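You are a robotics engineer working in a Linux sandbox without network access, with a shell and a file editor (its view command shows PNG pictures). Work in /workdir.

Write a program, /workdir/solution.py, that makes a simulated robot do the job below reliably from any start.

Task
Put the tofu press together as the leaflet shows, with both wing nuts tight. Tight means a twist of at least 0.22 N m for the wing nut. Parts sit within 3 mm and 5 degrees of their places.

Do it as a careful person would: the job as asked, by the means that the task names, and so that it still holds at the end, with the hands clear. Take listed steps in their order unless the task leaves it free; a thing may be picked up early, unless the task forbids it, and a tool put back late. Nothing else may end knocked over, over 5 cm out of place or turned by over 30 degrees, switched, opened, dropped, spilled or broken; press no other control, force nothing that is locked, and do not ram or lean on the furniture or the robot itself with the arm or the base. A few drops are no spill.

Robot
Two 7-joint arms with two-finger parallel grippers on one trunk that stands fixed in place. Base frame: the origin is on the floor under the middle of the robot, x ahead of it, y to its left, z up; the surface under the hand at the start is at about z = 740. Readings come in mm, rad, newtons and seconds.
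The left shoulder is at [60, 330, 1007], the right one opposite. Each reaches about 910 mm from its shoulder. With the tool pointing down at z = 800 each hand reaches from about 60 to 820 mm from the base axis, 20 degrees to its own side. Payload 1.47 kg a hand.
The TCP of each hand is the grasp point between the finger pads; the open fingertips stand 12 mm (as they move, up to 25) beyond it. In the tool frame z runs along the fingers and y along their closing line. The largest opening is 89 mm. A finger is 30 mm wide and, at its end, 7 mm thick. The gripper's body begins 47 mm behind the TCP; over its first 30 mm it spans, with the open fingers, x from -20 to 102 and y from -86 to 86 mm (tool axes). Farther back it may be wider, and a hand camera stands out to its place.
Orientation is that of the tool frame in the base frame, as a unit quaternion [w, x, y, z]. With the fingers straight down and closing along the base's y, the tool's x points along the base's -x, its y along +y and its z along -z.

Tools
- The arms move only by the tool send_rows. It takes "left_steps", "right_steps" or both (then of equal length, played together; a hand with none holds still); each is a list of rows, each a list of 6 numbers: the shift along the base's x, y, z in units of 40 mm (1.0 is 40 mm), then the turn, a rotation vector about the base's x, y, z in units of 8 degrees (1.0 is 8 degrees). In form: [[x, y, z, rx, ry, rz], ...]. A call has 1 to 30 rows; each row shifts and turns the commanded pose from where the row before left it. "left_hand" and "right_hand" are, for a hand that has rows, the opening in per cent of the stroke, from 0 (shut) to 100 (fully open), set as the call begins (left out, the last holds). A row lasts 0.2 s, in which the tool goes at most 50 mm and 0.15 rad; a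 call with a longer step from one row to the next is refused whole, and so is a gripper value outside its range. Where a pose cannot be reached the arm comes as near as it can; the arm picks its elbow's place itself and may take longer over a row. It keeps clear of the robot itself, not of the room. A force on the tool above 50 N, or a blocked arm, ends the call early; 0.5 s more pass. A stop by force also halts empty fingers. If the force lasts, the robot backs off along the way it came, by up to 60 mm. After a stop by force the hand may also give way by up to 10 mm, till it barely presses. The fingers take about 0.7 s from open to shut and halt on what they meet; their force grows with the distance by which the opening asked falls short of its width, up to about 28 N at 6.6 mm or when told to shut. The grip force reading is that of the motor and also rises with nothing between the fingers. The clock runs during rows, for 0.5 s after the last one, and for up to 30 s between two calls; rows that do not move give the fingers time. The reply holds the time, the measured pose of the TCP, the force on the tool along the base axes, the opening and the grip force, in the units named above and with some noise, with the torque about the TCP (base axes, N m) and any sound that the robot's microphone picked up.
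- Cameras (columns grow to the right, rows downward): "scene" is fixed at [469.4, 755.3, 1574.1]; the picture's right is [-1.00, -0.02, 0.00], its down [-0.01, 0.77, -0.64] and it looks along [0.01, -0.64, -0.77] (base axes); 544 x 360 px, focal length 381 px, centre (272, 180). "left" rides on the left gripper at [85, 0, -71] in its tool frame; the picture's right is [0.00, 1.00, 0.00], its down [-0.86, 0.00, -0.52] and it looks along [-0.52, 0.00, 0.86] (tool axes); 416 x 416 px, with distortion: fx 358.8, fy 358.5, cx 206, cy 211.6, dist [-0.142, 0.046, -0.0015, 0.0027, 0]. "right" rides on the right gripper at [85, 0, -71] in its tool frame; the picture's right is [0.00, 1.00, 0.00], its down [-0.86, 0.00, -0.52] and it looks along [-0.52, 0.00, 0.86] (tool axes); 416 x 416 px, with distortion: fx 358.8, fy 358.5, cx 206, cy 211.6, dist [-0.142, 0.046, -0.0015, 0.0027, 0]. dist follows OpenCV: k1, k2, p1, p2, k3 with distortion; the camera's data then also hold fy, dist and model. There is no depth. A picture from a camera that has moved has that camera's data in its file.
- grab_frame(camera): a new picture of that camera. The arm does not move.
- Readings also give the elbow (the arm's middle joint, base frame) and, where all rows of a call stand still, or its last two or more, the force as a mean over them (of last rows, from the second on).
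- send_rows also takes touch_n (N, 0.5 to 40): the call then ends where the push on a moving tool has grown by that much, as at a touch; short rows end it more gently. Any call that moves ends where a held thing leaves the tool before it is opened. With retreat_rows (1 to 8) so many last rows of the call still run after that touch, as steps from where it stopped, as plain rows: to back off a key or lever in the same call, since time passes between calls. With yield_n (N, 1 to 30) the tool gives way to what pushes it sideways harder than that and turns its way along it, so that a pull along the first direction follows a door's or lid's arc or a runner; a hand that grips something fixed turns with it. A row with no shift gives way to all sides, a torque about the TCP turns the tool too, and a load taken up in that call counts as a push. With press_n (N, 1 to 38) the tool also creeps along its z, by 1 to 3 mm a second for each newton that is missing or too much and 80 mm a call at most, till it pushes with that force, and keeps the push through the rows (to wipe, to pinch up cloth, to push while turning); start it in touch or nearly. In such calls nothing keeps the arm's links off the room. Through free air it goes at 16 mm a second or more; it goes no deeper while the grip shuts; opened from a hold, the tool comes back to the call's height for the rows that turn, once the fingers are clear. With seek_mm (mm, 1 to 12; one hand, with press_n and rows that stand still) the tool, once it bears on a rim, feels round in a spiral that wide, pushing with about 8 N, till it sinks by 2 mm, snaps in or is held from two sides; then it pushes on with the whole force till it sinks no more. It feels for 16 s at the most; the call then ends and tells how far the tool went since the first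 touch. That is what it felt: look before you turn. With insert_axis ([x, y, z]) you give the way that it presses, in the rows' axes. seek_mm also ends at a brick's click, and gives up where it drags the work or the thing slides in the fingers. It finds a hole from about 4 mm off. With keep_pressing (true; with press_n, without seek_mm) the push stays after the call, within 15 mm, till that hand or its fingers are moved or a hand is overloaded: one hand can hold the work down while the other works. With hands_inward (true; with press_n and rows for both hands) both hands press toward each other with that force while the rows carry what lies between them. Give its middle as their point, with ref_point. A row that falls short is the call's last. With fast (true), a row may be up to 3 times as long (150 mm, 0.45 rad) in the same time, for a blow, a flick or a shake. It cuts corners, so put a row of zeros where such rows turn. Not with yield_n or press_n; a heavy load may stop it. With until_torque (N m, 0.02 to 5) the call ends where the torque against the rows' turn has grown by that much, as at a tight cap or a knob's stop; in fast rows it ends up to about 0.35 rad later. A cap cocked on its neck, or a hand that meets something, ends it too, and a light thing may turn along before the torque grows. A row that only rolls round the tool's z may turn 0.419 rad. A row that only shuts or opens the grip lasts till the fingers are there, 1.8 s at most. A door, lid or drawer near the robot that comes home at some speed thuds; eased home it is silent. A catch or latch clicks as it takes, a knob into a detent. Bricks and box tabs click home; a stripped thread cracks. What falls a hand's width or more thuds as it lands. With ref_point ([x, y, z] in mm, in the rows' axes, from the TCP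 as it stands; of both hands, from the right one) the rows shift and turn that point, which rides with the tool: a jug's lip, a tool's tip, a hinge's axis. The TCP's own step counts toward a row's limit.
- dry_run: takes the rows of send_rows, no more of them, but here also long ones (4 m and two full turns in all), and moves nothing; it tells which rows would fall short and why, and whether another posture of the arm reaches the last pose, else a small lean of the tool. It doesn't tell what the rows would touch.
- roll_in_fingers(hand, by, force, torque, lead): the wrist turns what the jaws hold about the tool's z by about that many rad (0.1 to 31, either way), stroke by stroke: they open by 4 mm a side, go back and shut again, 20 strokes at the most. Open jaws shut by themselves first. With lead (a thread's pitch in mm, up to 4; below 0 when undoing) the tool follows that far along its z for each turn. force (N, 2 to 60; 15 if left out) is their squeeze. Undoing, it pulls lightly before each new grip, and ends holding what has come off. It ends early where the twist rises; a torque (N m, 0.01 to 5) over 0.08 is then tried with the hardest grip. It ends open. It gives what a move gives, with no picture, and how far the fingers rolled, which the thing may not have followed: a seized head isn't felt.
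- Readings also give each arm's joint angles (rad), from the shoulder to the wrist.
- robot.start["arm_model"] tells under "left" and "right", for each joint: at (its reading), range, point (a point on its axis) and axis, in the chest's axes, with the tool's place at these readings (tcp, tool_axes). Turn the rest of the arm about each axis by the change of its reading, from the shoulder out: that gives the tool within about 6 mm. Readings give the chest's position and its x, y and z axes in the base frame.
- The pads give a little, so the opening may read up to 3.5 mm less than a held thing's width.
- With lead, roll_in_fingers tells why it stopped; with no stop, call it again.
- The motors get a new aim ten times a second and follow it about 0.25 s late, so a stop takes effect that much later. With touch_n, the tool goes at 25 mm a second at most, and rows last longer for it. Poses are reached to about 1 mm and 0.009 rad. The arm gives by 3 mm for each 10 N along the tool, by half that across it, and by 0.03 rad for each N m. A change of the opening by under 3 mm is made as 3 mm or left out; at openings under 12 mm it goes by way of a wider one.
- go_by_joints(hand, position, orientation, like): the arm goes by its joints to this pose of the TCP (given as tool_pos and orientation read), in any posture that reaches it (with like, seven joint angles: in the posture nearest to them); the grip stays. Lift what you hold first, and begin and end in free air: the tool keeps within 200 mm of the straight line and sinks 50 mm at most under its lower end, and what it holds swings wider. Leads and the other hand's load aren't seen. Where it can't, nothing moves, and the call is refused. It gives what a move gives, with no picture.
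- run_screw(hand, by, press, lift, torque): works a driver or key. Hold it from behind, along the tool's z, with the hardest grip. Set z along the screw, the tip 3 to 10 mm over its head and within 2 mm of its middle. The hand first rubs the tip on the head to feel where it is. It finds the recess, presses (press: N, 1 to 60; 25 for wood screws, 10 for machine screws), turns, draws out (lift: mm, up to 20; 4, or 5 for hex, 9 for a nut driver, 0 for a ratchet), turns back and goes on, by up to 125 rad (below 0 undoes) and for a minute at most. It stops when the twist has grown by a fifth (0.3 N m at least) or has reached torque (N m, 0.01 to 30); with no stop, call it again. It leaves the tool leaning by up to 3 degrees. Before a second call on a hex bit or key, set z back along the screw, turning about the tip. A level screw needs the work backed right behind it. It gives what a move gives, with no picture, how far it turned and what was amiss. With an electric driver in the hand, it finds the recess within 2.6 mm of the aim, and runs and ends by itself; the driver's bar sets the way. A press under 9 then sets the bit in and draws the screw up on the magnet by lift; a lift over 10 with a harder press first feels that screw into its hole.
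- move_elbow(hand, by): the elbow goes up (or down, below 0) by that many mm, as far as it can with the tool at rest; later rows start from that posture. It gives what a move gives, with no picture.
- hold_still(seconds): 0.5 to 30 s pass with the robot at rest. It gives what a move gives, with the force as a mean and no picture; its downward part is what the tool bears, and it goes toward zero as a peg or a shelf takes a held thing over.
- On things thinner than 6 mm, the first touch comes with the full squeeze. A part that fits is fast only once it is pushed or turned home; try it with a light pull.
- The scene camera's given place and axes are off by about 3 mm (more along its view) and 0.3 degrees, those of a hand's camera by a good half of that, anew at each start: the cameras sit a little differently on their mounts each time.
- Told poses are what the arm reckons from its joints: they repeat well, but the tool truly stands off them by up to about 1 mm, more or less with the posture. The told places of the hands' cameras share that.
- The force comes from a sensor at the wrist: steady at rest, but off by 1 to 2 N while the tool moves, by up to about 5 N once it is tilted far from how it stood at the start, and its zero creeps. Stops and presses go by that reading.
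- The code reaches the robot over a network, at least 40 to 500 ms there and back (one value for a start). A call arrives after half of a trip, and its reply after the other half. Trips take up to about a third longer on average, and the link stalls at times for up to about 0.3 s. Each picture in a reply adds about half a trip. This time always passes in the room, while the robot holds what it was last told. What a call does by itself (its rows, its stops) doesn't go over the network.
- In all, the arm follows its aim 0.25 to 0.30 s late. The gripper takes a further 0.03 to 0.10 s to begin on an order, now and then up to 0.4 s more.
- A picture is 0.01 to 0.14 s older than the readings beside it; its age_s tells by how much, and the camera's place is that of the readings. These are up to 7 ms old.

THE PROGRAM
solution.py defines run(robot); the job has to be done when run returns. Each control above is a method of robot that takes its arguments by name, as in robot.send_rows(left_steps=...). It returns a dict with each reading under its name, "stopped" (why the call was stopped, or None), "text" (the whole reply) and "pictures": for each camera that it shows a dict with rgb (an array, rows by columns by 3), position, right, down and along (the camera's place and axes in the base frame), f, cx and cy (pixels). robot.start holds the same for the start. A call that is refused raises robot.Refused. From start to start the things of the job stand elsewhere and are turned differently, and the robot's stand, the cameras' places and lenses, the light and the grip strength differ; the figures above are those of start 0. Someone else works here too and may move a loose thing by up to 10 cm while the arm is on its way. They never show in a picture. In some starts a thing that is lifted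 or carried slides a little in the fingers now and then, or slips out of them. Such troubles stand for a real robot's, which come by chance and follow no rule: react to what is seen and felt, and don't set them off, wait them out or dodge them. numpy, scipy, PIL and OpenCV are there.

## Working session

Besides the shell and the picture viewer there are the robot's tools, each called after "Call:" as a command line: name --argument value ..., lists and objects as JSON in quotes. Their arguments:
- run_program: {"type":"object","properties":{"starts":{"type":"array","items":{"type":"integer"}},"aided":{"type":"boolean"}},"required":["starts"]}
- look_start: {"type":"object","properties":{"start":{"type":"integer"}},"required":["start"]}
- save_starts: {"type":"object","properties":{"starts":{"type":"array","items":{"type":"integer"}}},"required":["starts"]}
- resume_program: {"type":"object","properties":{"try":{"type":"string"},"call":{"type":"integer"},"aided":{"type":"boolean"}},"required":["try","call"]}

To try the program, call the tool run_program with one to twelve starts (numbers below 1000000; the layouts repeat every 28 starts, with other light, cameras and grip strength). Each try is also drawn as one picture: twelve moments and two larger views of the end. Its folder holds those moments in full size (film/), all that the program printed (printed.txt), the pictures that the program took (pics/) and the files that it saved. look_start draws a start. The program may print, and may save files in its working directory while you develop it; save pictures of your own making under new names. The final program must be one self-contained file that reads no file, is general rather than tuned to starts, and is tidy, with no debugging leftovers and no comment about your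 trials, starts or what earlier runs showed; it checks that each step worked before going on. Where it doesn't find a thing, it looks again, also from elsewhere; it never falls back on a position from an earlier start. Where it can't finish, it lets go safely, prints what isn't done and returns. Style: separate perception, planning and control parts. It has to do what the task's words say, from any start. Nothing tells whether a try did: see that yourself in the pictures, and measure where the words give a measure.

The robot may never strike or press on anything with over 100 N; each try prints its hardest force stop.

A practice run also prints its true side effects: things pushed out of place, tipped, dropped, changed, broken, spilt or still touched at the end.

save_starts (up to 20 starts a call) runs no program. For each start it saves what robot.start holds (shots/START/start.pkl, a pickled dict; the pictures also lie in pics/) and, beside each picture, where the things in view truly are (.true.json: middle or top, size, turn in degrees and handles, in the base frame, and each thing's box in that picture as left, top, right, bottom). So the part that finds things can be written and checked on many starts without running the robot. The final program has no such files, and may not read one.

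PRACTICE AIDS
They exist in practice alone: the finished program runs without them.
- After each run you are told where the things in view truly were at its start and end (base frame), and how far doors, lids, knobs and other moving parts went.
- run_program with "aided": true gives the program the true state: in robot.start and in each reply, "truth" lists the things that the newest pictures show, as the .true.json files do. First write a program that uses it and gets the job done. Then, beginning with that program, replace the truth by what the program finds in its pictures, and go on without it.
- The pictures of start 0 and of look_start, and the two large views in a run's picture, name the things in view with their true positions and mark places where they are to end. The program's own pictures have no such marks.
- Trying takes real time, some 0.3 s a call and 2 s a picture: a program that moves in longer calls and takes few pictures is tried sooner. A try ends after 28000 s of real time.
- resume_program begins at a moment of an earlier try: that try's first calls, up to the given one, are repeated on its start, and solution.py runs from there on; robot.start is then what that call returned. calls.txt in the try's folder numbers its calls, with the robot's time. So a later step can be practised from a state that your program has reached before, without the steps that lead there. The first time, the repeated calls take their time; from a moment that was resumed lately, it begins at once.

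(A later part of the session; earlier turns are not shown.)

```bash
cd /workdir && cat src/f_read.py src/k_kin.py src/m_plan.py
```

```text
PLANE_STEP = 4.0


def plane_map(views, material, height):
    """How much each cell of a level plane looks like this material, and the cells' places."""
    cells = np.stack(np.meshgrid(np.arange(100, 1200, PLANE_STEP), np.arange(-800, 800, PLANE_STEP)), -1)
    points = np.dstack([cells, np.full(cells.shape[:2], height)])
    total, count = 0, 0
    for view in views:
        seen = view.at(view.lens.valid & ~view.outline([view.fingers], 3), points)
        total, count = total + seen * (view.at(view.share(material), points) / 255), count + seen
    return total / np.maximum(count, 1), cells


def largest_patch(mask):
    labels, count = ndimage.label(mask)
    return labels == 1 + np.argmax(np.bincount(labels.ravel())[1:]) if count else mask


def level_pose(T, z):
    return pose([*T[:2, 3], z], turn(Z, heading(T)))


def read_mat(scene, views):
    share, cells = plane_map(views, "mat", scene.table_z + MAT_THICKNESS)
    patch = largest_patch(ndimage.binary_closing(ndimage.binary_opening(share > 0.4, iterations=2), iterations=4))
    centre, sides, yaw = cv2.minAreaRect(cells[patch].astype(np.float32))
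    guess = pose([*centre, scene.table_z + MAT_THICKNESS], turn(Z, yaw + 90 * (sides[1] > sides[0])))
    fit = adjust([Fit(MAT, guess, doubt((20, 20, 0.1), (0.01, 0.01, 3)))], views, scene.things(), (14, 8, 5, 3, 2))
    scene.mat = level_pose(fit.pose, guess[2, 3])


def read_leaflet(scene, views):
    """Wall off the leaflet: a large white patch beyond the mat, which leans back from its foot."""
    share, cells = plane_map(views, "white", scene.table_z)
    local = apply(inv(scene.mat), np.dstack([cells, 0 * share]))
    beyond = (np.abs(local[..., :2]) > np.add(MAT_HALF, 15)).any(2) & (cells[..., 0] > scene.mat[0, 3])
    printed = share + plane_map(views, "dark", scene.table_z)[0] * ndimage.binary_dilation(share > 0.7, iterations=8)
    patch = largest_patch(ndimage.binary_opening(beyond & (printed > 0.55), iterations=4)) & (share > 0.55)
    if patch.sum() * PLANE_STEP ** 2 < 3000:
        return
    hull = cv2.approxPolyDP(cv2.convexHull(cells[patch].astype(np.float32)), 5, True)[:, 0].astype(float)
    sides = np.roll(hull, -1, 0) - hull
    middles = hull + sides / 2
    foot = np.argmax(-sides[:, 1] * np.exp((hull[:, 0].min() - middles[:, 0]) / 60))
    frame = pose([*middles[foot], scene.table_z], turn(Z, 90 + np.degrees(np.arctan2(*sides[foot, ::-1]))))
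    half = max(np.linalg.norm(sides[foot]) / 2 + 40, 210)
    scene.walls.append((Shape().box([-3, -half, 0], [200, half, LEAFLET_HEIGHT]), frame @ pose(R=turn(Y, 20))))


def resting(kind, T, ground):
    """A belief in the pose of a part that lies near T: level and on the ground if it seems so."""
    up = np.argmax(np.abs(T[2, :3]))
    axis = T[:3, up] * np.sign(T[2, up])
    flat = angle(axis, Z) < (9 if kind.small else 4) and (up == 2 or not kind.small)
    guess = pose(T[:3, 3], swing(axis, Z) @ T[:3, :3]) if flat else T
    points = apply(guess, kind.skin)
    drop = (points[:, 2] - ground(points[:, :2])).min()
    if abs(drop) > 4:
        return T, doubt(4, 6)
    return raised(guess, -drop), doubt((4, 4, 0.3), (0.3, 0.3, 8)) if flat else doubt((4, 4, 1), 8)


def anchored(views, slack=0.7):
    """Slacks that keep the first view in place and let the others come to agree with it."""
    return np.r_[0.01, np.full(len(views) - 1, slack)]


def showing(views, part):
    return [view for view in views if view.at(view.lens.valid, part.pose[:3, 3])]


def refit(scene, part, views, start=None, reaches=(7, 4, 2.5, 1.5)):
    """Fit a loose part anew, from where it was last seen or from another start."""
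    known, ground, slack = scene.things([part]) + scene.floor(), scene.ground(), 0.4 if len(views) > 1 else 0.01
    fit = Fit(part.kind.shape, *resting(part.kind, part.pose if start is None else start, ground))
    adjust([fit], views, known, reaches[:-1], slack)
    fit = Fit(part.kind.shape, *resting(part.kind, fit.pose, ground), start=fit.pose)
    adjust([fit], views, known, reaches[-2:], slack)
    fit.purity = Search(part.kind, views, scene.things([part]), ground).purity(fit.pose)
    return fit


def believable(kind, fit):
    quality, purity = {NUT: (0.4, 0.15), WASHER: (0.45, 0.4)}.get(kind, (max(0.5, 0.8 - 0.4 * fit.purity), 0.3))
    return fit.quality > quality and fit.purity > purity and fit.count > 50


def candidates(scene, kind, askew, views, middle, reach):
    """Fits of a kind's shape near a middle that are believable and keep out of the known things."""
    known, ground, fits = scene.things() + scene.walls, scene.ground(), []
    for perch in (0, 9, 18) if askew else kind.perches:
        search = Search(kind, views, known, lambda spots: ground(spots) + perch, askew)
        fits += [fit for fit in search.run(middle[:2] - reach, middle[:2] + reach, 10) if believable(kind, fit)]
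    return fits


def read_parts(scene, zones, kinds, askew=False):
    """Search zones (views, middle, reach) for the parts of these kinds that are not yet known."""
    count = None
    while count != len(scene.parts):
        count = len(scene.parts)
        for kind in filter(scene.missing, kinds):
            fits = [(fit, zone[0]) for zone in zones for fit in candidates(scene, kind, askew, *zone)]
            for fit, views in sorted(fits, key=lambda pair: -pair[0].quality * pair[0].purity ** 0.3):
                if scene.missing(kind) and scene.has_room(kind, fit.pose):
                    fit.purity = Search(kind, views, scene.things() + scene.walls, None).purity(fit.pose)
                    trace('   found', kind.name, fit.pose[:3, 3].round(), 'q %.2f p %.2f n %d' % (fit.quality, fit.purity, fit.count))  #DEV
                    if believable(kind, fit):
                        scene.parts.append(Part(kind, fit.pose))


def read_racks(scene):
    """Parts that lie as they are handed out stand in racks, which stay behind."""
    for part in scene.parts:
        if part.kind in (PLATE, LONG_WALL, SHORT_WALL) and abs(part.pose[2, 2]) > 0.99:
            scene.racks.append((rack_shape(part.kind), level_pose(part.pose, part.pose[2, 3])))


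def calibrate(scene, views):
    """Find how a camera sits on its tool, and the base's place, from views of things at rest."""
    base = Fit(BASE.shape, scene.base, doubt((5, 5, 3), (0.05, 0.05, 2)))
    large = [p for p in scene.parts if not p.kind.small]
    adjust([base] + [Fit(p.kind.shape, p.pose, doubt(3, 2)) for p in large], views,
           scene.things([BASE] + large), (8, 6, 4, 3, 2, 1.5), calibrate=True)
    for view in views:
        view.place()
    return base


def press_fits(scene, start, apart=None):
    """Beliefs in the base near a start and in all that sits on it, but for one part."""
    base = Fit(BASE.shape, level_pose(start, scene.table_z + BASE_TOP), doubt((3, 3, 0.7), (0.15, 0.15, 1)))
    return [base] + [Fit(part.kind.shape, base.guess @ part.on_base, doubt(0.5, 0.4), carrier=base)
                     for part in scene.seated() if part is not apart]


def fit_press(scene, views, start, held, apart):
    """How well the press fits near a start, and where."""
    fits, known = press_fits(scene, start, apart), scene.things([BASE, *set(scene.seated()) - {apart}])
    base = adjust(fits, views, known + list(held), (9, 6, 4, 2.5, 1.5), anchored(views))
    return sum(fit.quality * fit.count for fit in fits) / (10 + sum(fit.count for fit in fits)), base.pose


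def read_press(scene, views, held=(), apart=None, starts=None):
    """Find the press near where it was, or near one of some starts; tells whether the views bear it out."""
    quality, found = fit_press(scene, views, scene.base, held, apart)
    if quality < 0.55:
        starts = starts or [nudged(found, np.r_[x, y, 0, 0, 0, np.radians(yaw)])
                            for x, y, yaw in itertools.product((0, 6, -6), (0, 6, -6), (0, 2.5, -2.5))]
        better = max((fit_press(scene, views, start, held, apart) for start in starts), key=lambda fit: fit[0])
        quality, found = better if better[0] > quality + 0.06 else (quality, found)
    trace('   press q', quality, offset(scene.base, found) * RD)  #DEV
    if quality > 0.4:
        scene.move_base(found)
    return quality > 0.4


def read_grasp(scene, views, kind, expected):
    """Fit a held part, which may have slid in the fingers, with the press that ties a second view to the holder's."""
    R, pads = views[0].tool[:3, :3], apply(views[0].tool, 12 * Z)
    play = 1.5 if len(views) > 1 else 0.5
    belief = doubt((play, 0.3, play), (0.4, play, 3 * play if kind.small else 0.5), R)

    def fitted(start):
        fits = [Fit(kind.shape, start, belief)] + press_fits(scene, scene.base)
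        adjust(fits, views, scene.things([BASE, *scene.seated()]), (7, 4, 2.5, 1.5), anchored(views))
        return fits[:2]

    held, base = fitted(expected)
    trace('   held q', held.quality, held.count, offset(inv(views[0].tool) @ expected, inv(views[0].tool) @ held.pose) * RD, len(views))  #DEV
    if held.quality < (0.5 if len(views) > 1 else 0.3):
        loose, known = doubt((5, 0.3, 5), (0.4, 6, 10 if kind.small else 0.5), R), scene.things()
        starts = [pose(pads + R @ [aside, 0, 0] - down * Z, turn(R[:, 1], tip)) @ pose(-pads) @ expected
                  for aside, down, tip in itertools.product((0, 6, -6), range(0, 8 if kind.small else 29, 7),
                                                            (0, 6, -6, 13, -13, 20, -20, 30, -30))]
        best = max((adjust([Fit(kind.shape, T, loose)], views, known, (10, 5, 2.5), anchored(views, 0.1)) for T in starts),
                   key=lambda fit: fit.quality * min(fit.count, held.count))
        slid = fitted(best.pose)
        trace('   slid q', slid[0].quality, slid[0].count, offset(inv(views[0].tool) @ expected, inv(views[0].tool) @ slid[0].pose) * RD)  #DEV
        held, base = slid if slid[0].quality > held.quality + 0.08 else (held, base)
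    return held, base


def read_seated(scene, part, views):
    """Fit a part that was put on the press: a nut may be turned otherwise, another part may be hung up."""
    kind, known = part.kind, scene.things([BASE, part, *scene.seated()])
    if kind is NUT:
        starts = [part.pose @ pose(R=turn(Z, yaw)) for yaw in (0, 20, -20, 45, -45, 75, -75)]
    else:
        starts = [raised(part.pose, up) @ pose(R=expm(tip / kind.radius * Y))
                  for up, tip in ((0, 0), (4, 0), (4, 4), (4, -4))]
    belief = doubt((1.5, 1.5, 1), (1.2, 1.2, 10 if kind is NUT else 2))
    fits = [adjust([Fit(kind.shape, start, belief)] + press_fits(scene, scene.base, part), views, known,
                   slack=anchored(views)) for start in starts]
    return max(fits, key=lambda fit: fit.quality + 0.04 * (fit is fits[0]))


def sits_well(scene, kind, seat, T):
    """Whether a part at T is on its seat; a nut may still be anywhere along its rod."""
    place = scene.base @ seat.pose
    if kind is NUT:
        return np.linalg.norm(T[:2, 3] - place[:2, 3]) < 2.5 and T[2, 3] - place[2, 3] < 11 and angle(T[:3, 2], Z) < 8
    T = kind.nearest(T, place)
    distance, spin = gap(T, place)
    return distance < 2.7 and spin < 4.5 and np.abs(apply(T - place, kind.corners)[:, 2]).max() < 3
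# ======================================================================================
# Planning: postures, viewpoints, routes and grasps.
# ======================================================================================
class Kinematics:
    """Forward and inverse kinematics of one arm, for many postures at once."""

    def __init__(self, start, side):
        model = start["arm_model"][side]
        chest = pose(start["chest position"], orthonormal(np.array(start["chest axes"]).T))
        self.zero = np.array(model["at"], float)
        self.limits = np.array(model["range"], float)
        self.points = apply(chest, model["point"])
        self.axes = unit(np.array(model["axis"]) @ chest[:3, :3].T)
        self.tool = chest @ pose(model["tcp"], orthonormal(np.array(model["tool_axes"]).T))
        self.skews = np.array([np.cross(np.eye(3), a) for a in self.axes])
        self.shoulder = self.points[0]
        self.sense = np.sign(self.axes[6] @ self.tool[:3, 2])

    def forward(self, q):
        """Tool poses, and a point on and the direction of every joint axis."""
        R, t = np.tile(np.eye(3), (len(q), 1, 1)), np.zeros((len(q), 3))
        points, axes = np.empty((2, len(q), 7, 3))
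        for i, K in enumerate(self.skews):
            points[:, i], axes[:, i] = R @ self.points[i] + t, R @ self.axes[i]
            a = (q[:, i] - self.zero[i])[:, None, None]
            R = R @ (np.eye(3) + np.sin(a) * K + (1 - np.cos(a)) * (K @ K))
            t = points[:, i] - R @ self.points[i]
        T = np.tile(np.eye(4), (len(q), 1, 1))
        T[:, :3, :3], T[:, :3, 3] = R, t
        return T @ self.tool, points, axes

    def track(self, q, goals, rounds):
        """Joint angles near q that reach the goals with the elbow up, and what is missing (mm)."""
        q = np.array(q, float)
        for _ in range(rounds):
            T, points, axes = self.forward(q)
            spin = logm(goals[:, :3, :3] @ T[:, :3, :3].transpose(0, 2, 1))
            error = np.hstack([goals[:, :3, 3] - T[:, :3, 3], 200 * spin])
            J = np.concatenate([np.cross(axes, T[:, None, :3, 3] - points), 200 * axes], 2)
            ease = np.zeros_like(q)
            ease[:, 2] = -0.1 * np.sin(q[:, 2])
            rest = error - np.einsum("nij,ni->nj", J, ease)
            step = ease + (J @ np.linalg.solve(J.transpose(0, 2, 1) @ J + 100 * np.eye(6), rest[..., None]))[..., 0]
            q += step / np.maximum(1, np.abs(step).max(1, keepdims=True) / 0.5)
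            q[:, :6] = np.clip(q[:, :6], self.limits[:6, 0] + 0.1, self.limits[:6, 1] - 0.1)
        return q, np.linalg.norm(error, axis=1)

    def solve(self, goals):
        """Natural postures for the goals, and how much reach each has to spare (mm; below 0: none)."""
        goals = np.array(goals)
        out = goals[:, :3, 3] - 247 * goals[:, :3, 2] - self.shoulder
        seed = np.tile([0, 0.1, 0, 1.6, 0, 1.4, 0], (len(goals), 1))
        seed[:, 0] = np.arctan2(out[:, 1], out[:, 0]) * np.sign(self.axes[0, 2])
        T = self.forward(seed)[0]
        roll = np.arctan2(np.einsum("ni,ni->n", goals[:, :3, 0], T[:, :3, 1]),
                          np.einsum("ni,ni->n", goals[:, :3, 0], T[:, :3, 0]))
        seed[:, 6] = roll * self.sense
        q, missing = self.track(seed, goals, 22)
        q[:, 6] = (q[:, 6] + np.pi) % (2 * np.pi) - np.pi
        spare = 649 - np.linalg.norm(self.forward(q)[1][:, 4] - self.shoulder, axis=1)
        return q, np.where(missing < 1.5, spare, -missing)

    def winding(self, goals):
        """How far the wrist is wound clockwise from the middle of its range at these goals (degrees)."""
        return np.degrees(self.sense * self.solve(goals)[0][:, 6])

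    def forearm(self, q):
        """A box round the forearm in this posture, and its pose."""
        elbow, wrist = self.forward(np.array([q]))[1][0, 3:5]
        return Shape().box([-50, -50, -50], [50, 50, np.linalg.norm(wrist - elbow)]), pose(elbow, swing(Z, wrist - elbow))

    def may_reach(self, goals):
        return np.linalg.norm(goals[:, :3, 3] - 247 * goals[:, :3, 2] - self.shoulder, axis=1) < 725

    def path(self, q, start, goal, stride=36.0, spin=0.14, roll_rate=0.3):
        """Poses from start to goal along a straight line, rolling the way the last joint allows."""
        tip = logm(swing(start[:3, 2], goal[:3, 2]))
        rest = (expm(tip) @ start[:3, :3]).T @ goal[:3, :3]
        roll = np.arctan2(rest[1, 0], rest[0, 0])
        shift = goal[:3, 3] - start[:3, 3]

        def at(s, r):
            return pose(start[:3, 3] + s * shift, expm(s * tip) @ start[:3, :3] @ expm(s * r * Z))

        if np.linalg.norm(shift) > 30 or abs(roll) + np.linalg.norm(tip) > 0.3:
            rolls = [roll, roll - 2 * np.pi * (np.sign(roll) or 1)]
            qs = np.array([q, q])
            for s in np.linspace(0, 1, 13)[1:]:
                qs, _ = self.track(qs, np.array([at(s, r) for r in rolls]), 2)
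            roll = rolls[int(abs(qs[0, 6]) > abs(qs[1, 6]) + 0.25)]
        only_rolls = np.linalg.norm(tip) < 0.03 and np.linalg.norm(shift) < 2
        turning = np.hypot(np.linalg.norm(tip), roll) / (roll_rate if only_rolls else spin)
        n = int(np.ceil(max(1, np.linalg.norm(shift) / stride, turning)))
        return [at((i + 1) / n, roll) for i in range(n)]


class Trouble(Exception):
    """A step did not work out."""


class Bump(Trouble):
    """A hand has met something on a way that seemed free."""


class Impasse(Trouble):
    """Trying again would be of no use."""


def yawed(yaw, pitch=0.0):
    """The hand pointing down; at yaw 0 its camera is on the robot's side."""
    return turn(Z, yaw) @ turn(Y, pitch) @ DOWN


def backed(T, by):
    """A tool pose (or several) drawn back along its fingers."""
    return T @ pose(-by * Z)


def strain(kinematics, tools, obstacles):
    """How awkward each tool pose is for an arm; infinite where it cannot be taken."""
    q, spare = kinematics.solve(tools)
    joints = kinematics.forward(q)[1]
    links = np.stack([joints[:, 3], (joints[:, 3] + joints[:, 4]) / 2, joints[:, 4]], 1)
    room = obstacles.distance(links, 100).min(1)
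    roll = np.abs(q[:, 6])
    cost = 25 * np.maximum(roll - 1.9, 0) + 0.15 * np.maximum(50 - spare, 0) + 0.01 * np.maximum(250 - spare, 0)
    cost += 20 * np.clip(0.35 - q[:, 5], 0, 0.7) + 10 * np.maximum(np.abs(q[:, 4]) - 1.3, 0)
    elbow_behind = kinematics.shoulder[0] - joints[:, 3, 0]
    cost += 0.3 * np.maximum(elbow_behind - 20, 0)
    fine = (spare > 4) & (roll < 2.75) & (room > 75) & (elbow_behind < 115) & (np.abs(q[:, 2]) < 1.1)
    return np.where(fine, cost, np.inf)


def viewpoints(arm, target, distance, obstacles, eyes=(), probes=None, screens=None, pitches=(-12, 3, 18), apart=45):
    """Tool poses from which the arm's camera sees the target past the screens, and apart from these eyes; best first."""
    camera = arm.lens.mount
    tools = np.array([pose(target, yawed(yaw, pitch)) @ pose(-camera[:3, 3] - distance * camera[:3, 2])
                      for yaw in range(0, 360, 20) for pitch in pitches])
    places = (tools @ camera)[:, :3, 3]
    cost = strain(arm.kinematics, tools, obstacles)
    cost[obstacles.clearance(hand_shape(STROKE), tools) < 20] = np.inf
    probes = np.array([target + 10 * Z]) if probes is None else probes
    for i in np.flatnonzero(np.isfinite(cost)):
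        shift, spin = gap(arm.tool, tools[i])
        cost[i] += 0.01 * shift + 0.03 * spin + 40 * (screens or obstacles).hides(probes, places[i], 0, 3).mean()
        cost[i] += sum(0.6 * max(0, apart - angle(places[i] - target, eye - target)) for eye in eyes)
    return [(cost[i], tools[i]) for i in np.argsort(cost) if np.isfinite(cost[i])]


def side_viewpoints(arm, holder, way, scene):
    """Poses from which an arm sees what the other holds across that one's line of sight, and out of its way."""
    kind, at = holder.held.kind, holder.tool @ holder.in_hand
    swept = [(Shape().add(holder.shape(), grow=10), tool) for tool in [holder.tool, *way]]
    obstacles = scene.obstacles(more=swept + [holder.kinematics.forearm(holder.joints)])
    screens = scene.obstacles(more=[(hand_shape(holder.width), holder.tool)])
    probes, eye = apply(at, kind.shape.edge[::5]), (holder.tool @ holder.lens.mount)[:3, 3]

    def square_on(tool):
        return 0 if kind.small else 14 * np.cos(2 * np.radians(heading(tool) - heading(at))) ** 2

    options = [(cost + 0.08 * further + square_on(tool), tool) for further in (0, 35, 70, 115) for cost, tool in
               viewpoints(arm, at[:3, 3] - 25 * Z, 235 + 0.35 * kind.radius + further, obstacles, [eye], probes, screens,
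                          (-44, -33, -22), 60)]
    return sorted(options, key=lambda option: option[0])


def route(arm, goal, obstacles, shape, margin=14.0):
    """Waypoints that take a shape in the arm's tool frame to the goal, clear of the obstacles."""
    start, kinematics = arm.tool, arm.kinematics
    ends = obstacles.clearance(shape, [start, goal])

    def within_reach(T):
        for _ in range(12):
            if kinematics.solve([T])[1][0] > 5:
                break
            T = shifted(T, 12 * unit((kinematics.shoulder - T[:3, 3] + 247 * T[:3, 2]) * [1, 1, 0]))
        return T

    def room(a, b, q):
        return obstacles.clearance(shape, kinematics.path(q, a, b, 12, 0.06, 0.06)).min()

    distance, spin = gap(start, goal)
    if room(start, goal, arm.joints) >= (min(margin, ends.min() - 1) if distance < 60 and spin < 20 else margin):
        return [goal]
    lowest = max(start[2, 3], goal[2, 3])
    for aside, height in itertools.product((0, 0.35, 0.7), lowest + np.array([0, 25, 50, 80, 115, 150, 200])):
        up, over = (within_reach(shifted(T, [0, aside * (arm.home[1, 3] - T[1, 3]), height - T[2, 3]]))
                    for T in (start, goal))
        leaving, arriving = np.minimum(margin if aside else 2, ends - 0.7)
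        if (room(start, up, arm.joints) >= leaving and room(up, over, arm.joints) >= margin
                and room(over, goal, kinematics.solve([over])[0][0]) >= arriving):
            return [up, over, goal]
    if margin > 5:
        return route(arm, goal, obstacles, shape, 5)
    raise Trouble("no free way for the hand")


def skirting(scene, arm, goal, obstacles):
    """Tool poses that take a small part low along the press's near side, where the straight way leads over it."""
    frame = scene.table_frame()
    start, end = (apply(inv(frame), (T @ arm.in_hand)[:3, 3]) for T in (arm.tool, goal))
    crosses = (np.abs(np.linspace(start, end, 40)[:, :2]) < (70, 100)).all(1).any()
    if arm.held.kind.small and crosses and (start[0] < -70 or abs(start[1]) > 150):
        for height, like in itertools.product((45, 70, 100), (arm.tool, goal)):
            lane = apply(frame, [(-110, y, height) for y in np.linspace(*np.clip((start[1], end[1]), -190, 190), 16)])
            tools = np.array([shifted(like, spot - (like @ arm.in_hand)[:3, 3]) for spot in lane])
            if obstacles.clearance(arm.shape(), tools).min() > 15 and strain(arm.kinematics, tools, obstacles).max() < 40:
                return [tools[0], tools[-1]]
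    return []


def free_stretch(arm, start, way, obstacles, room, least):
    """The end of the part of a straight way that leaves a hand this room, if it is long enough: one pose or none."""
    tools = np.array([shifted(start, share * way) for share in np.linspace(0.05, 1, 20)])
    free = (obstacles.clearance(arm.shape(), tools) > room) & (strain(arm.kinematics, tools, obstacles) < 60)
    count = np.argmin(np.r_[free, False])
    return [tools[count - 1]] if 0.05 * count * np.linalg.norm(way) > least else []


def low_way(scene, arm, goal, obstacles):
    """Tool poses on the way to a goal that keep a carried part from being higher up than it has to be."""
    way = ((goal - arm.tool) @ arm.in_hand)[:3, 3]
    level = free_stretch(arm, raised(arm.tool, 20), way * [1, 1, 0], obstacles, 24, 60) if way[2] > 60 else []
    return skirting(scene, arm, goal, obstacles) or level
```

```bash
cd /workdir && cat src/n_grasp.py
```

```text
class Grip:
    """A way to pinch a part: the tool's pose in the part's frame, at first and once the pads have squared it."""

    def __init__(self, hold, width, cost, skew=0, seats=True, firm=True, grounded=False):
        self.hold, self.width, self.cost, self.skew = hold, width, cost, skew
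        self.seats, self.firm, self.grounded = seats, firm, grounded
        pivot = pose((fingertip(width) - 10) * Z)
        self.first = hold @ pivot @ pose(R=turn(X, skew)) @ inv(pivot) if skew else hold


def pinches(axis, width, points, depths, sides=(0,), tilts=range(0, 360, 15), skews=(0,), cost=0.0, seats=True):
    """Grips that close along an axis on a point, which lies some depth up the pads and aside of their middle."""
    grips, ahead = [], -Z if abs(axis[2]) < 0.5 else Y
    for tilt, y in itertools.product(tilts, (axis, -axis)):
        z = turn(axis, tilt) @ ahead
        R = np.array([np.cross(y, z), y, z]).T
        for (point, extra), depth, side, skew in itertools.product(points.items(), depths, sides, skews):
            hold = pose(point - R @ [side, 0, fingertip(width) - depth], R)
            total = cost + extra + 3 * depths.index(depth) + 0.5 * abs(side) + (8 + 1.5 * abs(skew)) * bool(skew)
            grips.append(Grip(hold, width, total, skew, seats))
    return grips


def both_ways(costs):
    """Points along a part's x, to either side of its middle, with their costs."""
    return {(k * x, y, z): cost for (x, y, z), cost in costs.items() for k in (-1, 1)}


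def bar_grips():
    points = both_ways({(55, 0, 0): 0, (25, 0, 0): 2, (75, 0, 0): 4, (92, 0, 0): 8})
    grips = pinches(Y, 30, points, (6, 3), (0, 7, -7), skews=(0, 5, -5, 10, -10))
    for grip in grips:
        sees_a_hole = abs(apply(grip.hold, [85, 0, -71])[0]) > ROD_X + 5
        grip.cost += 0 if sees_a_hole else 25
    edges = both_ways({(x, y, 0): 0.07 * x for x in (0, 40, 85, 115) for y in (8, -8)})
    return grips + pinches(Z, 18, edges, (6, 3, 0), skews=(0, 12, -12), cost=5, seats=False)


def wall_grips(points, depths, length, height):
    """By the upper edge; to pick up a wall that has fallen, also across it or by whatever edge stands out."""
    places = (0, 20, length / 2 - 18, length / 2 - 8) if length < 150 else (0, 39, 60, 88)
    rim = {(x, 0, z): 0.08 * x for x in places for z in (height / 2 - 8, 0, 8 - height / 2) if z or x == places[-1]}
    return (pinches(Y, 10, both_ways(points), depths, skews=(0, 4, -4, 8, -8))
            + pinches(Z, height, both_ways({(x, 0, 0): 0.08 * x for x in places}), (3.5, 1, -1.5), (0, 8, -8),
                      skews=(0, 10, -10), cost=5, seats=False)
            + pinches(Y, 10, both_ways(rim), (10, 4), skews=(0, 15, -15), cost=12, seats=False))


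MIDDLE = {(0, 0, 0): 0}
GRIPS = {
    PLATE: pinches(Y, 58, both_ways({(0, 0, 0): 0, (25, 0, 0): 4}), (3, 2), (0, 8, -8, 12, -12))
    + pinches(Y, 58, both_ways({(25, 0, 0): 0, (55, 0, 0): 4, (72, 0, 0): 8}), (3, 0), skews=(0, 10, -10), seats=False),
    LONG_WALL: wall_grips({(0, 0, 22): 0, (39, 0, 22): 4}, (15, 9), 200, 68),
    SHORT_WALL: wall_grips({(0, 0, 18): 0, (8, 0, 18): 2, (14, 0, 18): 4}, (11, 7, 3), 114, 52),
    LID: pinches(Y, 20, {(0, 0, 27): 0}, (9, 5), (0, 7, -7)) + pinches(X, 35, {(0, 0, 27): 3}, (9, 5), (0, 7, -7))
    + pinches(Y, 58, {(0, 0, -31): 8}, (4,), seats=False) + pinches(X, 66, {(0, 0, -31): 8}, (4,), seats=False),
    BAR: bar_grips(),
    WASHER: [grip for yaw in range(0, 180, 15)
             for grip in pinches(turn(Z, yaw) @ X, 24.5, MIDDLE, (3, 5, 2), (0, 5, -5, 9, -9, 12, -12), range(0, 360, 18))]
    + pinches(Z, 8, MIDDLE, (-2, -5), (0, 6, -6, 10, -10), cost=5, seats=False),
    NUT: pinches(Y, 15.5, {(0, 0, -5): 0}, (4,), tilts=(0,))
    + pinches(X, 42, {(0, 0, 6): 0}, (5, 4, 3), (0, 3, -3, 6, -6, 9, -9), range(0, 360, 10), seats=False)
    + pinches(Y, 15.5, {(0, 0, -5): 6}, (5, 3), (0, 6, -6), seats=False)
    + pinches(Z, 22, {(0, 0, 0): 10}, (5, 3), (0, 4, -4), seats=False),
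}
SELF_RIGHTING = {NUT: 30, WASHER: 45, BAR: 40, LID: 18, PLATE: 20}   # the lean from which a part falls into place
STAND_OFF, SET_DOWN_RISES = 55.0, (26,)
WINDING = 115.0   # how far a wrist rolls either way without the elbow having to give
MEETING = np.array([450.0, 0.0, 920.0])   # about where both hands reach well
BY_THE_HUB = pose((fingertip(15.5) - 6) * Z, turn(Z, -8) @ DOWN)   # the tool in the frame of a nut that it turns


def rough_grips(part):
    """Pinches from above on whatever a small part offers as it lies; it may turn in them."""
    if not part.kind.small:
        return []
    grips, points = [], apply(part.pose, part.kind.shape.edge)
    for yaw, pitch, side, depth in itertools.product(range(0, 360, 15), (0, 20, -20), (0, 6, -6, 11, -11),
                                                     (8, 5, 2, -2)):
        frame = pose(part.pose[:3, 3], yawed(yaw, pitch)) @ pose([side, 0, depth])
        local = apply(inv(frame), points)
        local = local[(np.abs(local[:, 0]) < 13) & (local[:, 2] < -1.5)]
        if len(local) > 0.15 * len(points):
            low, high = local[:, 1].min(), local[:, 1].max()
            ends = [local[np.abs(local[:, 1] - y) < 0.7][:, ::2] for y in (low, high)]
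            askew = np.degrees(np.arctan2(np.linalg.norm(ends[0][:, None] - ends[1], axis=2).min(), high - low))
            margin = min(np.minimum(15 - np.abs(end[:, 0]), -end[:, 1]).max() for end in ends)
            tool = frame @ pose([0, (low + high) / 2, -fingertip(high - low)])
            cost = 10 + 0.4 * askew + 3 * max(0, 5 - margin) + 0.3 * abs(side) + 0.5 * (8 - depth)
            grips.append(Grip(inv(part.pose) @ tool, 2 * np.ceil((high - low) / 2), cost, seats=False, firm=False))
    return grips


def tip_grips(part):
    """Pinches from above on both wing tips of a nut on its side, with the fingertips down on the ground."""
    if part.kind is not NUT or abs(part.pose[2, 2]) > 0.55 or abs(part.pose[2, 0]) > 0.4:
        return []
    across, grips = unit(part.pose[:3, 0] * [1, 1, 0.1]), []
    tips, ground = apply(part.pose, 7 * Z)[:2], apply(part.pose, NUT.shape.edge)[:, 2].min()
    for y, lean, side, height in itertools.product((across, -across), (0, 5, -5), (0, 4, -4, 8, -8), (1.2, 2.0, 2.8)):
        z = turn(y, lean) @ unit(np.cross(y, np.cross(y, Z)))
        R = np.array([np.cross(y, z), y, z]).T
        tool = pose(np.r_[tips, ground + height + 0.27 * abs(lean)] - R @ [side, 0, fingertip(41)], R)
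        grips.append(Grip(inv(part.pose) @ tool, 41, height + 0.5 * abs(side) + 2 * abs(lean), seats=False, grounded=True))
    return grips


def grips_for(part):
    """The firm grips on a part as it lies; on a nut whose wings are near the ground, not the shallow ones."""
    tips = tip_grips(part)
    return tips + [grip for grip in GRIPS[part.kind] if not (tips and grip.width > 40)]


class Plan:
    """Which arm takes a part how (from the other's hand, if there is a giver), and where it brings it from how far above."""

    def __init__(self, cost, arm, grip, opening, giver=None):
        self.cost, self.arm, self.grip, self.opening, self.giver = cost, arm, grip, opening, giver
        self.goal = self.rise = self.seat = None

    def leading_to(self, goal, cost, rise=None):
        plan = copy.copy(self)
        plan.goal, plan.cost, plan.rise = goal, cost, rise
        return plan


def lean_cost(tools):
    lean = np.degrees(np.arccos(np.clip(-tools[..., 2, 2], -1, 1)))
    return np.where(lean < 68, 0.14 * lean + 0.3 * np.maximum(lean - 40, 0), np.inf)


def tightness(obstacles, tools, widths, moves, least=2.4):
    """The cost of little room for the hand at tool poses and after some moves; below it 2 mm less will do."""
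    room = np.zeros(len(tools))
    for width in np.unique(widths):
        i = np.flatnonzero(widths == width)
        room[i] = 8.0
        for move in moves:
            i = i[room[i] >= least]
            if len(i):
                room[i] = np.minimum(room[i], obstacles.clearance(hand_shape(width), pose(2 * Z) @ move(tools[i]), 8.0))
    return np.where(room >= least, 1.2 * (8 - room) + 20 * np.maximum(2.4 - room, 0), np.inf)


def drawn_back(*distances):
    return [lambda tools, d=d: backed(tools, d) for d in distances]


def lifted(*heights):
    return [lambda tools, h=h: pose(h * Z) @ tools for h in heights]


def cheapest(costs, count):
    order = np.argsort(costs)[:count]
    return order[np.isfinite(costs[order])]


def pick_plans(part, grips, arms, obstacles):
    """The ways in which the arms can take a part as it lies, the best first."""
    tools = part.pose @ np.array([grip.first for grip in grips])
    costs = np.array([grip.cost for grip in grips]) + lean_cost(tools)
    costs[~np.any([arm.kinematics.may_reach(tools) for arm in arms], 0)] = np.inf
    order = cheapest(costs, 3000)
    grips, tools, costs = [grips[i] for i in order], tools[order], costs[order]
    widths, itself = np.array([grip.width for grip in grips]), Solids([(part.kind.shape, part.pose)])
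    best, openings = np.full(len(grips), np.inf), widths.copy()
    for spare, extra in ((14, 0), (8, 3)):
        wide = np.minimum(widths + spare, STROKE)
        cost = extra + tightness(obstacles[None], tools, wide, drawn_back(0, 15, 35, STAND_OFF), 1.2)
        cost += tightness(itself, pose(-2 * Z) @ tools, wide, drawn_back(0)) * 0.01
        openings, best = np.where(cost < best, wide, openings), np.minimum(cost, best)
    costs = costs + best + 0.01 * tightness(obstacles[None], tools, widths + 1, drawn_back(0) + lifted(12), 1.2)
    plans = []
    for arm in arms:
        order = cheapest(np.where(arm.kinematics.may_reach(tools), costs, np.inf), 700)
        if len(order):
            ends = backed(tools[order], STAND_OFF)
            effort = np.max([strain(arm.kinematics, T, obstacles[arm])
                             for T in (tools[order], ends, pose(20 * Z) @ tools[order])], 0)
            effort[obstacles[arm].clearance(body_shape(), ends, 5.0) < 4] = np.inf
            plans += [Plan(costs[i] + e + part.blame(arm, grips[i]), arm, grips[i], openings[i])
                      for i, e in zip(order, effort) if np.isfinite(e)]
    return sorted(plans, key=lambda plan: plan.cost)


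def best_plan(picks, goals_of, obstacles, rises):
    """The cheapest pick together with a goal, from goals_of(grip), at which the hand can let go."""
    best, pairs = None, []
    for n, pick in enumerate(picks):
        if best is None or pick.cost < best.cost:
            pairs += [(pick, goal, extra) for goal, extra in goals_of(pick.grip)]
        if len(pairs) < 300 and n + 1 < len(picks):
            continue
        for arm in dict.fromkeys(pick.arm for pick, _, _ in pairs):
            mine = [pair for pair in pairs if pair[0].arm is arm]
            tools = np.array([goal @ pick.grip.hold for pick, goal, _ in mine])
            costs = np.array([pick.cost + extra for pick, _, extra in mine]) + lean_cost(tools)
            widths = np.array([pick.grip.width + 10 for pick, _, _ in mine])
            i = np.flatnonzero((costs < (best.cost if best else np.inf)) & arm.kinematics.may_reach(tools))
            room = tightness(obstacles[arm], tools[i], widths[i], drawn_back(0, 20, 45) + lifted(10, 25, rises[0]))
            i, room = i[np.isfinite(room)], room[np.isfinite(room)]
            if len(i):
                low, *high = (strain(arm.kinematics, pose(h * Z) @ tools[i], obstacles[arm]) for h in (0, *rises))
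                totals = costs[i] + room + np.maximum(low, high) + 5 * np.arange(len(rises))[:, None]
                level, k = np.unravel_index(np.argmin(totals), totals.shape)
                if totals[level, k] < (best.cost if best else np.inf):
                    pick, goal, _ = mine[i[k]]
                    best = pick.leading_to(goal, totals[level, k], rises[level])
        pairs = []
    return best


def meeting_attitude(giver, second, yaw=0, tilt=0):
    """A part's pose, round the origin, at which two hands that hold it both come from above and from their own sides."""
    a, b = giver.grip.hold[:3, 2], second.hold[:3, 2]
    across, down, inward = unit(a - b), unit(a + b), -np.sign(giver.arm.home[1, 3]) * Y
    R = np.array([np.cross(inward, -Z), inward, -Z]).T @ np.array([np.cross(across, down), across, down])
    return pose(R=turn(Z, yaw) @ turn(X, tilt) @ R) @ pose(-(giver.grip.hold + second.hold)[:3, 3] / 2)


def meeting_strain(giver, taker, seconds, poses, obstacles):
    """How awkward it is for both arms to hold a part at these poses, the taker by these holds."""
    return sum(np.maximum(*(strain(arm.kinematics, backed(tools, back), obstacles) for back in (0, STAND_OFF)))
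               for arm, tools in ((giver.arm, poses @ giver.grip.hold), (taker, poses @ seconds)))


def passing_plans(part, arms, obstacles):
    """The ways in which a hand can get a part, by a grip that seats it, from the other hand; the best first."""
    square = [grip for grip in GRIPS[part.kind] if not grip.skew]
    seconds = [grip for grip in square if grip.seats and abs(grip.hold[2, 2]) > 0.7 and np.isfinite(
        min(lean_cost(pose(R=S) @ grip.hold) for S in part.kind.symmetry))]
    seconds = sorted(seconds, key=lambda grip: grip.cost - 5 * abs(grip.hold[2, 2]))[:120]
    holds, widths = np.array([grip.hold for grip in seconds]), np.array([grip.width + 14 for grip in seconds])
    picks, plans = pick_plans(part, square, arms, obstacles), []
    for giving, taker in (arms, arms[::-1]):
        pairs = []
        for giver in [pick for pick in picks if pick.arm is giving][:40]:
            hand = Solids([(hand_shape(giver.grip.width + 10), backed(giver.grip.hold, back)) for back in (0, 45)])
            apart = np.degrees(np.arccos(np.clip(holds[:, :3, 2] @ giver.grip.hold[:3, 2], -1, 1)))
            room = np.where((apart > 50) & (apart < 135), 0.05 * np.abs(apart - 90), np.inf)
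            for i in np.flatnonzero(np.isfinite(room)):
                clear = hand.clearance(hand_shape(widths[i]), [holds[i], backed(holds[i], 40)], 25.0).min()
                if clear > 6:
                    pairs.append((giver.cost + seconds[i].cost + room[i] + 0.6 * (25 - clear), giver, i))
        for i in {pair[2] for pair in pairs}:
            options = sorted((pair for pair in pairs if pair[2] == i), key=lambda pair: pair[0])[:4]
            for cost, giver, _ in options:
                poses = np.array([shifted(meeting_attitude(giver, seconds[i], yaw), MEETING) for yaw in (0, 30, -30)])
                cost += meeting_strain(giver, taker, holds[i], poses, Solids([])).min()
                if np.isfinite(cost):
                    plans.append(Plan(cost + part.blame(taker, seconds[i]), taker, seconds[i], widths[i], giver))
    return sorted(plans, key=lambda plan: plan.cost)


def plan_meeting(scene, part, plan, obstacles):
    """Complete a plan with the place where the hands meet: low, and rather not over the press."""
    giver, second = plan.giver, plan.grip.hold
    poses = np.array([shifted(meeting_attitude(giver, plan.grip, yaw, tilt), MEETING + shift)
                      for yaw in (0, 30, -30) for tilt in (0, 20, -20)
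                      for shift in itertools.product((-80, 0, 80), (-180, -90, 0, 90, 180), (-70, -20, 40))])
    costs = meeting_strain(giver, plan.arm, second, poses, obstacles) + 0.04 * (poses[:, 2, 3] - scene.table_z)
    costs += 0.05 * np.maximum(0, 230 - np.linalg.norm(poses[:, :2, 3] - scene.base[:2, 3], axis=1))
    both = Shape().add(part.kind.shape).add(hand_shape(giver.opening), giver.grip.hold)
    for back in (0, STAND_OFF):
        both.add(hand_shape(plan.opening), backed(second, back))
    for i in cheapest(costs, len(costs)):
        if obstacles.clearance(both, [poses[i]])[0] > 25:
            plan.giver = giver.leading_to(poses[i], costs[i])
            return plan
    return None


def plan_seating(scene, part, picks, obstacles):
    """The best of some picks that puts a part on a free seat; a washer may slide down the last bit by itself."""
    kind, seats = part.kind, scene.free_seats(part.kind)
    goals = [(raised(scene.base @ seat.pose, above) @ pose(R=turn(Z, yaw) @ S), above * (kind is WASHER))
             for seat in seats for yaw in (range(0, 360, 20) if kind.small else (0,))
             for S in kind.symmetry[::2 if kind.small else 1] for above in {WASHER: (0, 7), NUT: (7,)}.get(kind, (0,))]
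    plan = best_plan(picks, lambda grip: [(T, cost) for T, cost in goals if T[2] @ grip.hold[:, 2] < -0.37], obstacles,
                     (seats[0].entry + 45, seats[0].entry + 22))
    if plan:
        plan.seat = min(seats, key=lambda seat: gap(scene.base @ seat.pose, plan.goal)[0])
        plan.goal = pose((scene.base @ plan.seat.pose)[:3, 3], plan.goal[:3, :3])
        if kind is NUT:
            winding = plan.arm.kinematics.winding([plan.goal @ plan.grip.hold])[0]
            plan.goal = plan.goal @ pose(R=turn(Z, winding + WINDING - 20))
    return plan


def plan_turning(nut, arms, obstacles):
    """The arm that turns a nut best, and its pose on the nut with room for a long stroke."""
    tools, options = np.array([nut @ pose(R=turn(Z, yaw)) @ BY_THE_HUB for yaw in (0, 180)]), []
    for arm in arms:
        windings = arm.kinematics.winding(tools)
        k = np.argmin(np.abs(windings + 40))
        halfway = tools[k] @ pose(R=turn(Z, -windings[k]))
        options.append((strain(arm.kinematics, [halfway, backed(halfway, 25)], obstacles).max(), arm, tools[k]))
    cost, arm, tool = min(options, key=lambda option: option[0])
    if not np.isfinite(cost):
        raise Trouble("no hand can reach the wing nut")
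    return arm, tool


def stretch(arm, kind, spots):
    """The cost of an arm's reaching out to these spots; for a nut the hand cannot lean to get further."""
    far = np.linalg.norm(spots - arm.kinematics.shoulder[:2], axis=-1)
    return 0.2 * np.maximum(far - 600, 0) + 1.5 * np.maximum(far - (625 if kind is NUT else 730), 0)


def free_places(scene, part, arms):
    """Level poses on the mat where a part has room round it and is handy for its seat, each with a cost."""
    kind, obstacles = part.kind, Solids(scene.things([part]) + scene.walls)
    seats = [(scene.base @ seat.pose)[:2, 3] for seat in scene.free_seats(kind)]
    grid = itertools.product(np.arange(-390, 391, 30), np.arange(-135, 136, 15))
    spots = apply(scene.mat, [(x, y, -kind.corners[:, 2].min()) for x, y in grid])
    poses = np.array([pose(p, turn(Z, yaw)) for p in spots for yaw in ((0,) if kind.small else range(0, 180, 30))])
    reach = np.abs(kind.corners).max(0)
    if kind.small:
        reach[:2] = kind.radius
    footprint = Shape().box(-reach, reach)
    corners = (inv(scene.mat) @ poses)[:, :2] @ np.c_[footprint.corners()[0], np.ones(8)].T
    border = (MAT_HALF - np.abs(corners).max(2)).min(1)
    poses, border = poses[border > 0], border[border > 0]
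    low, high = (obstacles.clearance(footprint, pose(height * Z) @ poses, 70.0) for height in (0, 70))
    room = np.minimum(low + 30 * kind.small, high)
    costs = np.where(low < 12, np.inf, 0.45 * (70 - room)) + 0.05 * np.maximum(np.abs(poses[:, 0, 3] - 490) - 70, 0)
    costs += (0.06 if kind.small else 0.01) * np.linalg.norm(poses[:, :3, 3] - part.pose[:3, 3], axis=1)
    if kind.small:
        low_way = np.linspace(part.pose[:3, 3], poses[:, :3, 3], 12) + 60 * Z
        costs += 0.6 * np.maximum(60 - border, 0) + 15 * (obstacles.distance(low_way).min(0) < 30)
    costs += np.min([stretch(arm, kind, poses[:, :2, 3]) + stretch(arm, kind, seat)
                     for arm in arms for seat in seats], 0)
    if part.pose[2, 2] > 0.97:
        costs += 60 * (np.linalg.norm(poses[:, :2, 3] - part.pose[:2, 3], axis=1) < 70)
    best = best_apart(poses[:, :3, 3], poses[:, :3, :3], -costs, 70, 20, 8 if kind.small else 12)
    turns = range(0, 360, 30) if kind.small else (0, 180)
    return [(poses[i] @ pose(R=turn(Z, yaw)), costs[i]) for i in best if np.isfinite(costs[i]) for yaw in turns]


@functools.lru_cache(None)
def hand_corners(width):
    return np.vstack([hand_shape(width + spare).corners().reshape(-1, 3) for spare in (0, 10)])


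def lowest_pose(kind, grip, attitude):
    """A part in this attitude over a free place, as low as it and the hand can go; and how far it then falls."""
    rest = -(kind.corners @ attitude[2]).min()
    height = max(rest, 1.0 - apply(pose(R=attitude) @ grip.hold, hand_corners(grip.width))[:, 2].min())
    return pose((height + kind.corners[:, 2].min()) * Z, attitude), height - rest


def upright_attitudes(part, grip):
    """Attitudes from which a part falls upright, leaning so as to bring the hand more above it; with costs."""
    for S in part.kind.symmetry[::2]:
        fingers = S @ grip.hold[:3, 2]
        for lean in np.linspace(0, SELF_RIGHTING.get(part.kind, 0), 4):
            if lean == 0 or lean < angle(fingers, -Z):
                yield turn(np.cross(fingers, -Z) + 1e-9 * X, lean) @ S, 0.25 * lean


def any_attitudes(part, grip):
    """Attitudes in which to leave a part, with costs: upright, else on a side, else as it is."""
    R = part.pose[:3, :3]
    up = R[:, np.argmax(np.abs(R[2]))]
    lying = [(swing(up * np.sign(up[2]), Z) @ R, 25), (R, 75)]
    if part.kind is NUT:
        lying[:1] = [(turn(X, k * tilt), cost) for k in (-1, 1) for tilt, cost in ((85, 25), (135, 38))]
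    return list(upright_attitudes(part, grip)) + [(turn(Z, -heading(A)) @ A, cost) for A, cost in lying]


def resting_goals(scene, part, attitudes, arms):
    """A function that gives for a grip the poses, with costs, in which it can set a part down in the open."""
    places = free_places(scene, part, arms)

    @functools.lru_cache(None)
    def goals_of(grip):
        options = []
        for attitude, cost in attitudes(part, grip):
            T, fall = lowest_pose(part.kind, grip, attitude)
            lean = lean_cost(T @ grip.hold)
            if fall < 5 and np.isfinite(lean):
                options.append((cost + 2 * fall + lean, cost + 2 * fall, T))
        if not options:
            return []
        _, cost, T = min(options, key=lambda option: option[0])
        wings_to_robot = [part.kind is NUT and (place @ T)[0, 2] < -0.55 for place, _ in places]
        return [(place @ T, cost + extra + 10 * awkward) for (place, extra), awkward in zip(places, wings_to_robot)]

    return goals_of


def plan_setting_down(scene, part, grips, attitudes, arms, obstacles):
    """How to take a part with one of these grips and set it down in the open in one of these attitudes."""
    goals_of = resting_goals(scene, part, attitudes, arms)
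    grips = [grip for grip in grips if np.isfinite(lean_cost(part.pose @ grip.first)) and goals_of(grip)]
    picks = sorted(pick_plans(part, grips, arms, obstacles) if grips else [],
                   key=lambda pick: pick.cost + min(cost for _, cost in goals_of(pick.grip)))
    return best_plan(picks[:120], goals_of, obstacles, SET_DOWN_RISES)


def plan_putting_back(scene, arm, obstacles):
    """Where an arm can set down what it holds."""
    part, grip = arm.held, Grip(inv(arm.in_hand), round(arm.held_width), 0)
    goals_of = resting_goals(scene, part, any_attitudes, [arm])
    plan = best_plan([Plan(0, arm, grip, None)], goals_of, {arm: obstacles}, SET_DOWN_RISES)
    if not plan:
        raise Trouble(f"there is no place for the {part.kind.name}")
    return plan


def plan_next(scene, kind, arms, obstacles_without):
    """The next part of a kind to take, and where to: to its seat, else to stand upright, else into the open."""
    obstacles = {part: obstacles_without(part) for part in scene.loose(kind)}

    def straight(part):
        picks = pick_plans(part, [grip for grip in GRIPS[kind] if grip.seats], arms, obstacles[part])
        return plan_seating(scene, part, picks, obstacles[part])

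    def righted(part):
        return plan_setting_down(scene, part, grips_for(part), upright_attitudes, arms, obstacles[part])

    def passed(part):
        picks = passing_plans(part, arms, obstacles[part])
        plan = (plan_seating(scene, part, picks, obstacles[part])
                or best_plan(picks, resting_goals(scene, part, upright_attitudes, arms), obstacles[part],
                             SET_DOWN_RISES))
        return plan and plan_meeting(scene, part, plan, obstacles[part][None])

    def moved(part):
        return plan_setting_down(scene, part, grips_for(part) + rough_grips(part), any_attitudes, arms, obstacles[part])

    def options(planner, parts):
        return [(plan, part) for part in parts for plan in [planner(part)] if plan]

    found = options(straight, obstacles)
    if all(plan.cost > 50 for plan, _ in found):
        found += options(righted, [part for part in obstacles if not found or abs(part.pose[2, 2]) < 0.97])
    if all(plan.cost > 60 for plan, _ in found) and not kind.small:
        found += options(passed, [part for part in obstacles if part.pose[2, 2] < 0.9])
    found = found or options(moved, obstacles)
    if not found:
        raise Trouble(f"there is no way to take the {kind.name}")
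    return min(found, key=lambda option: option[0].cost + 15 * (option[0].seat is None))
```

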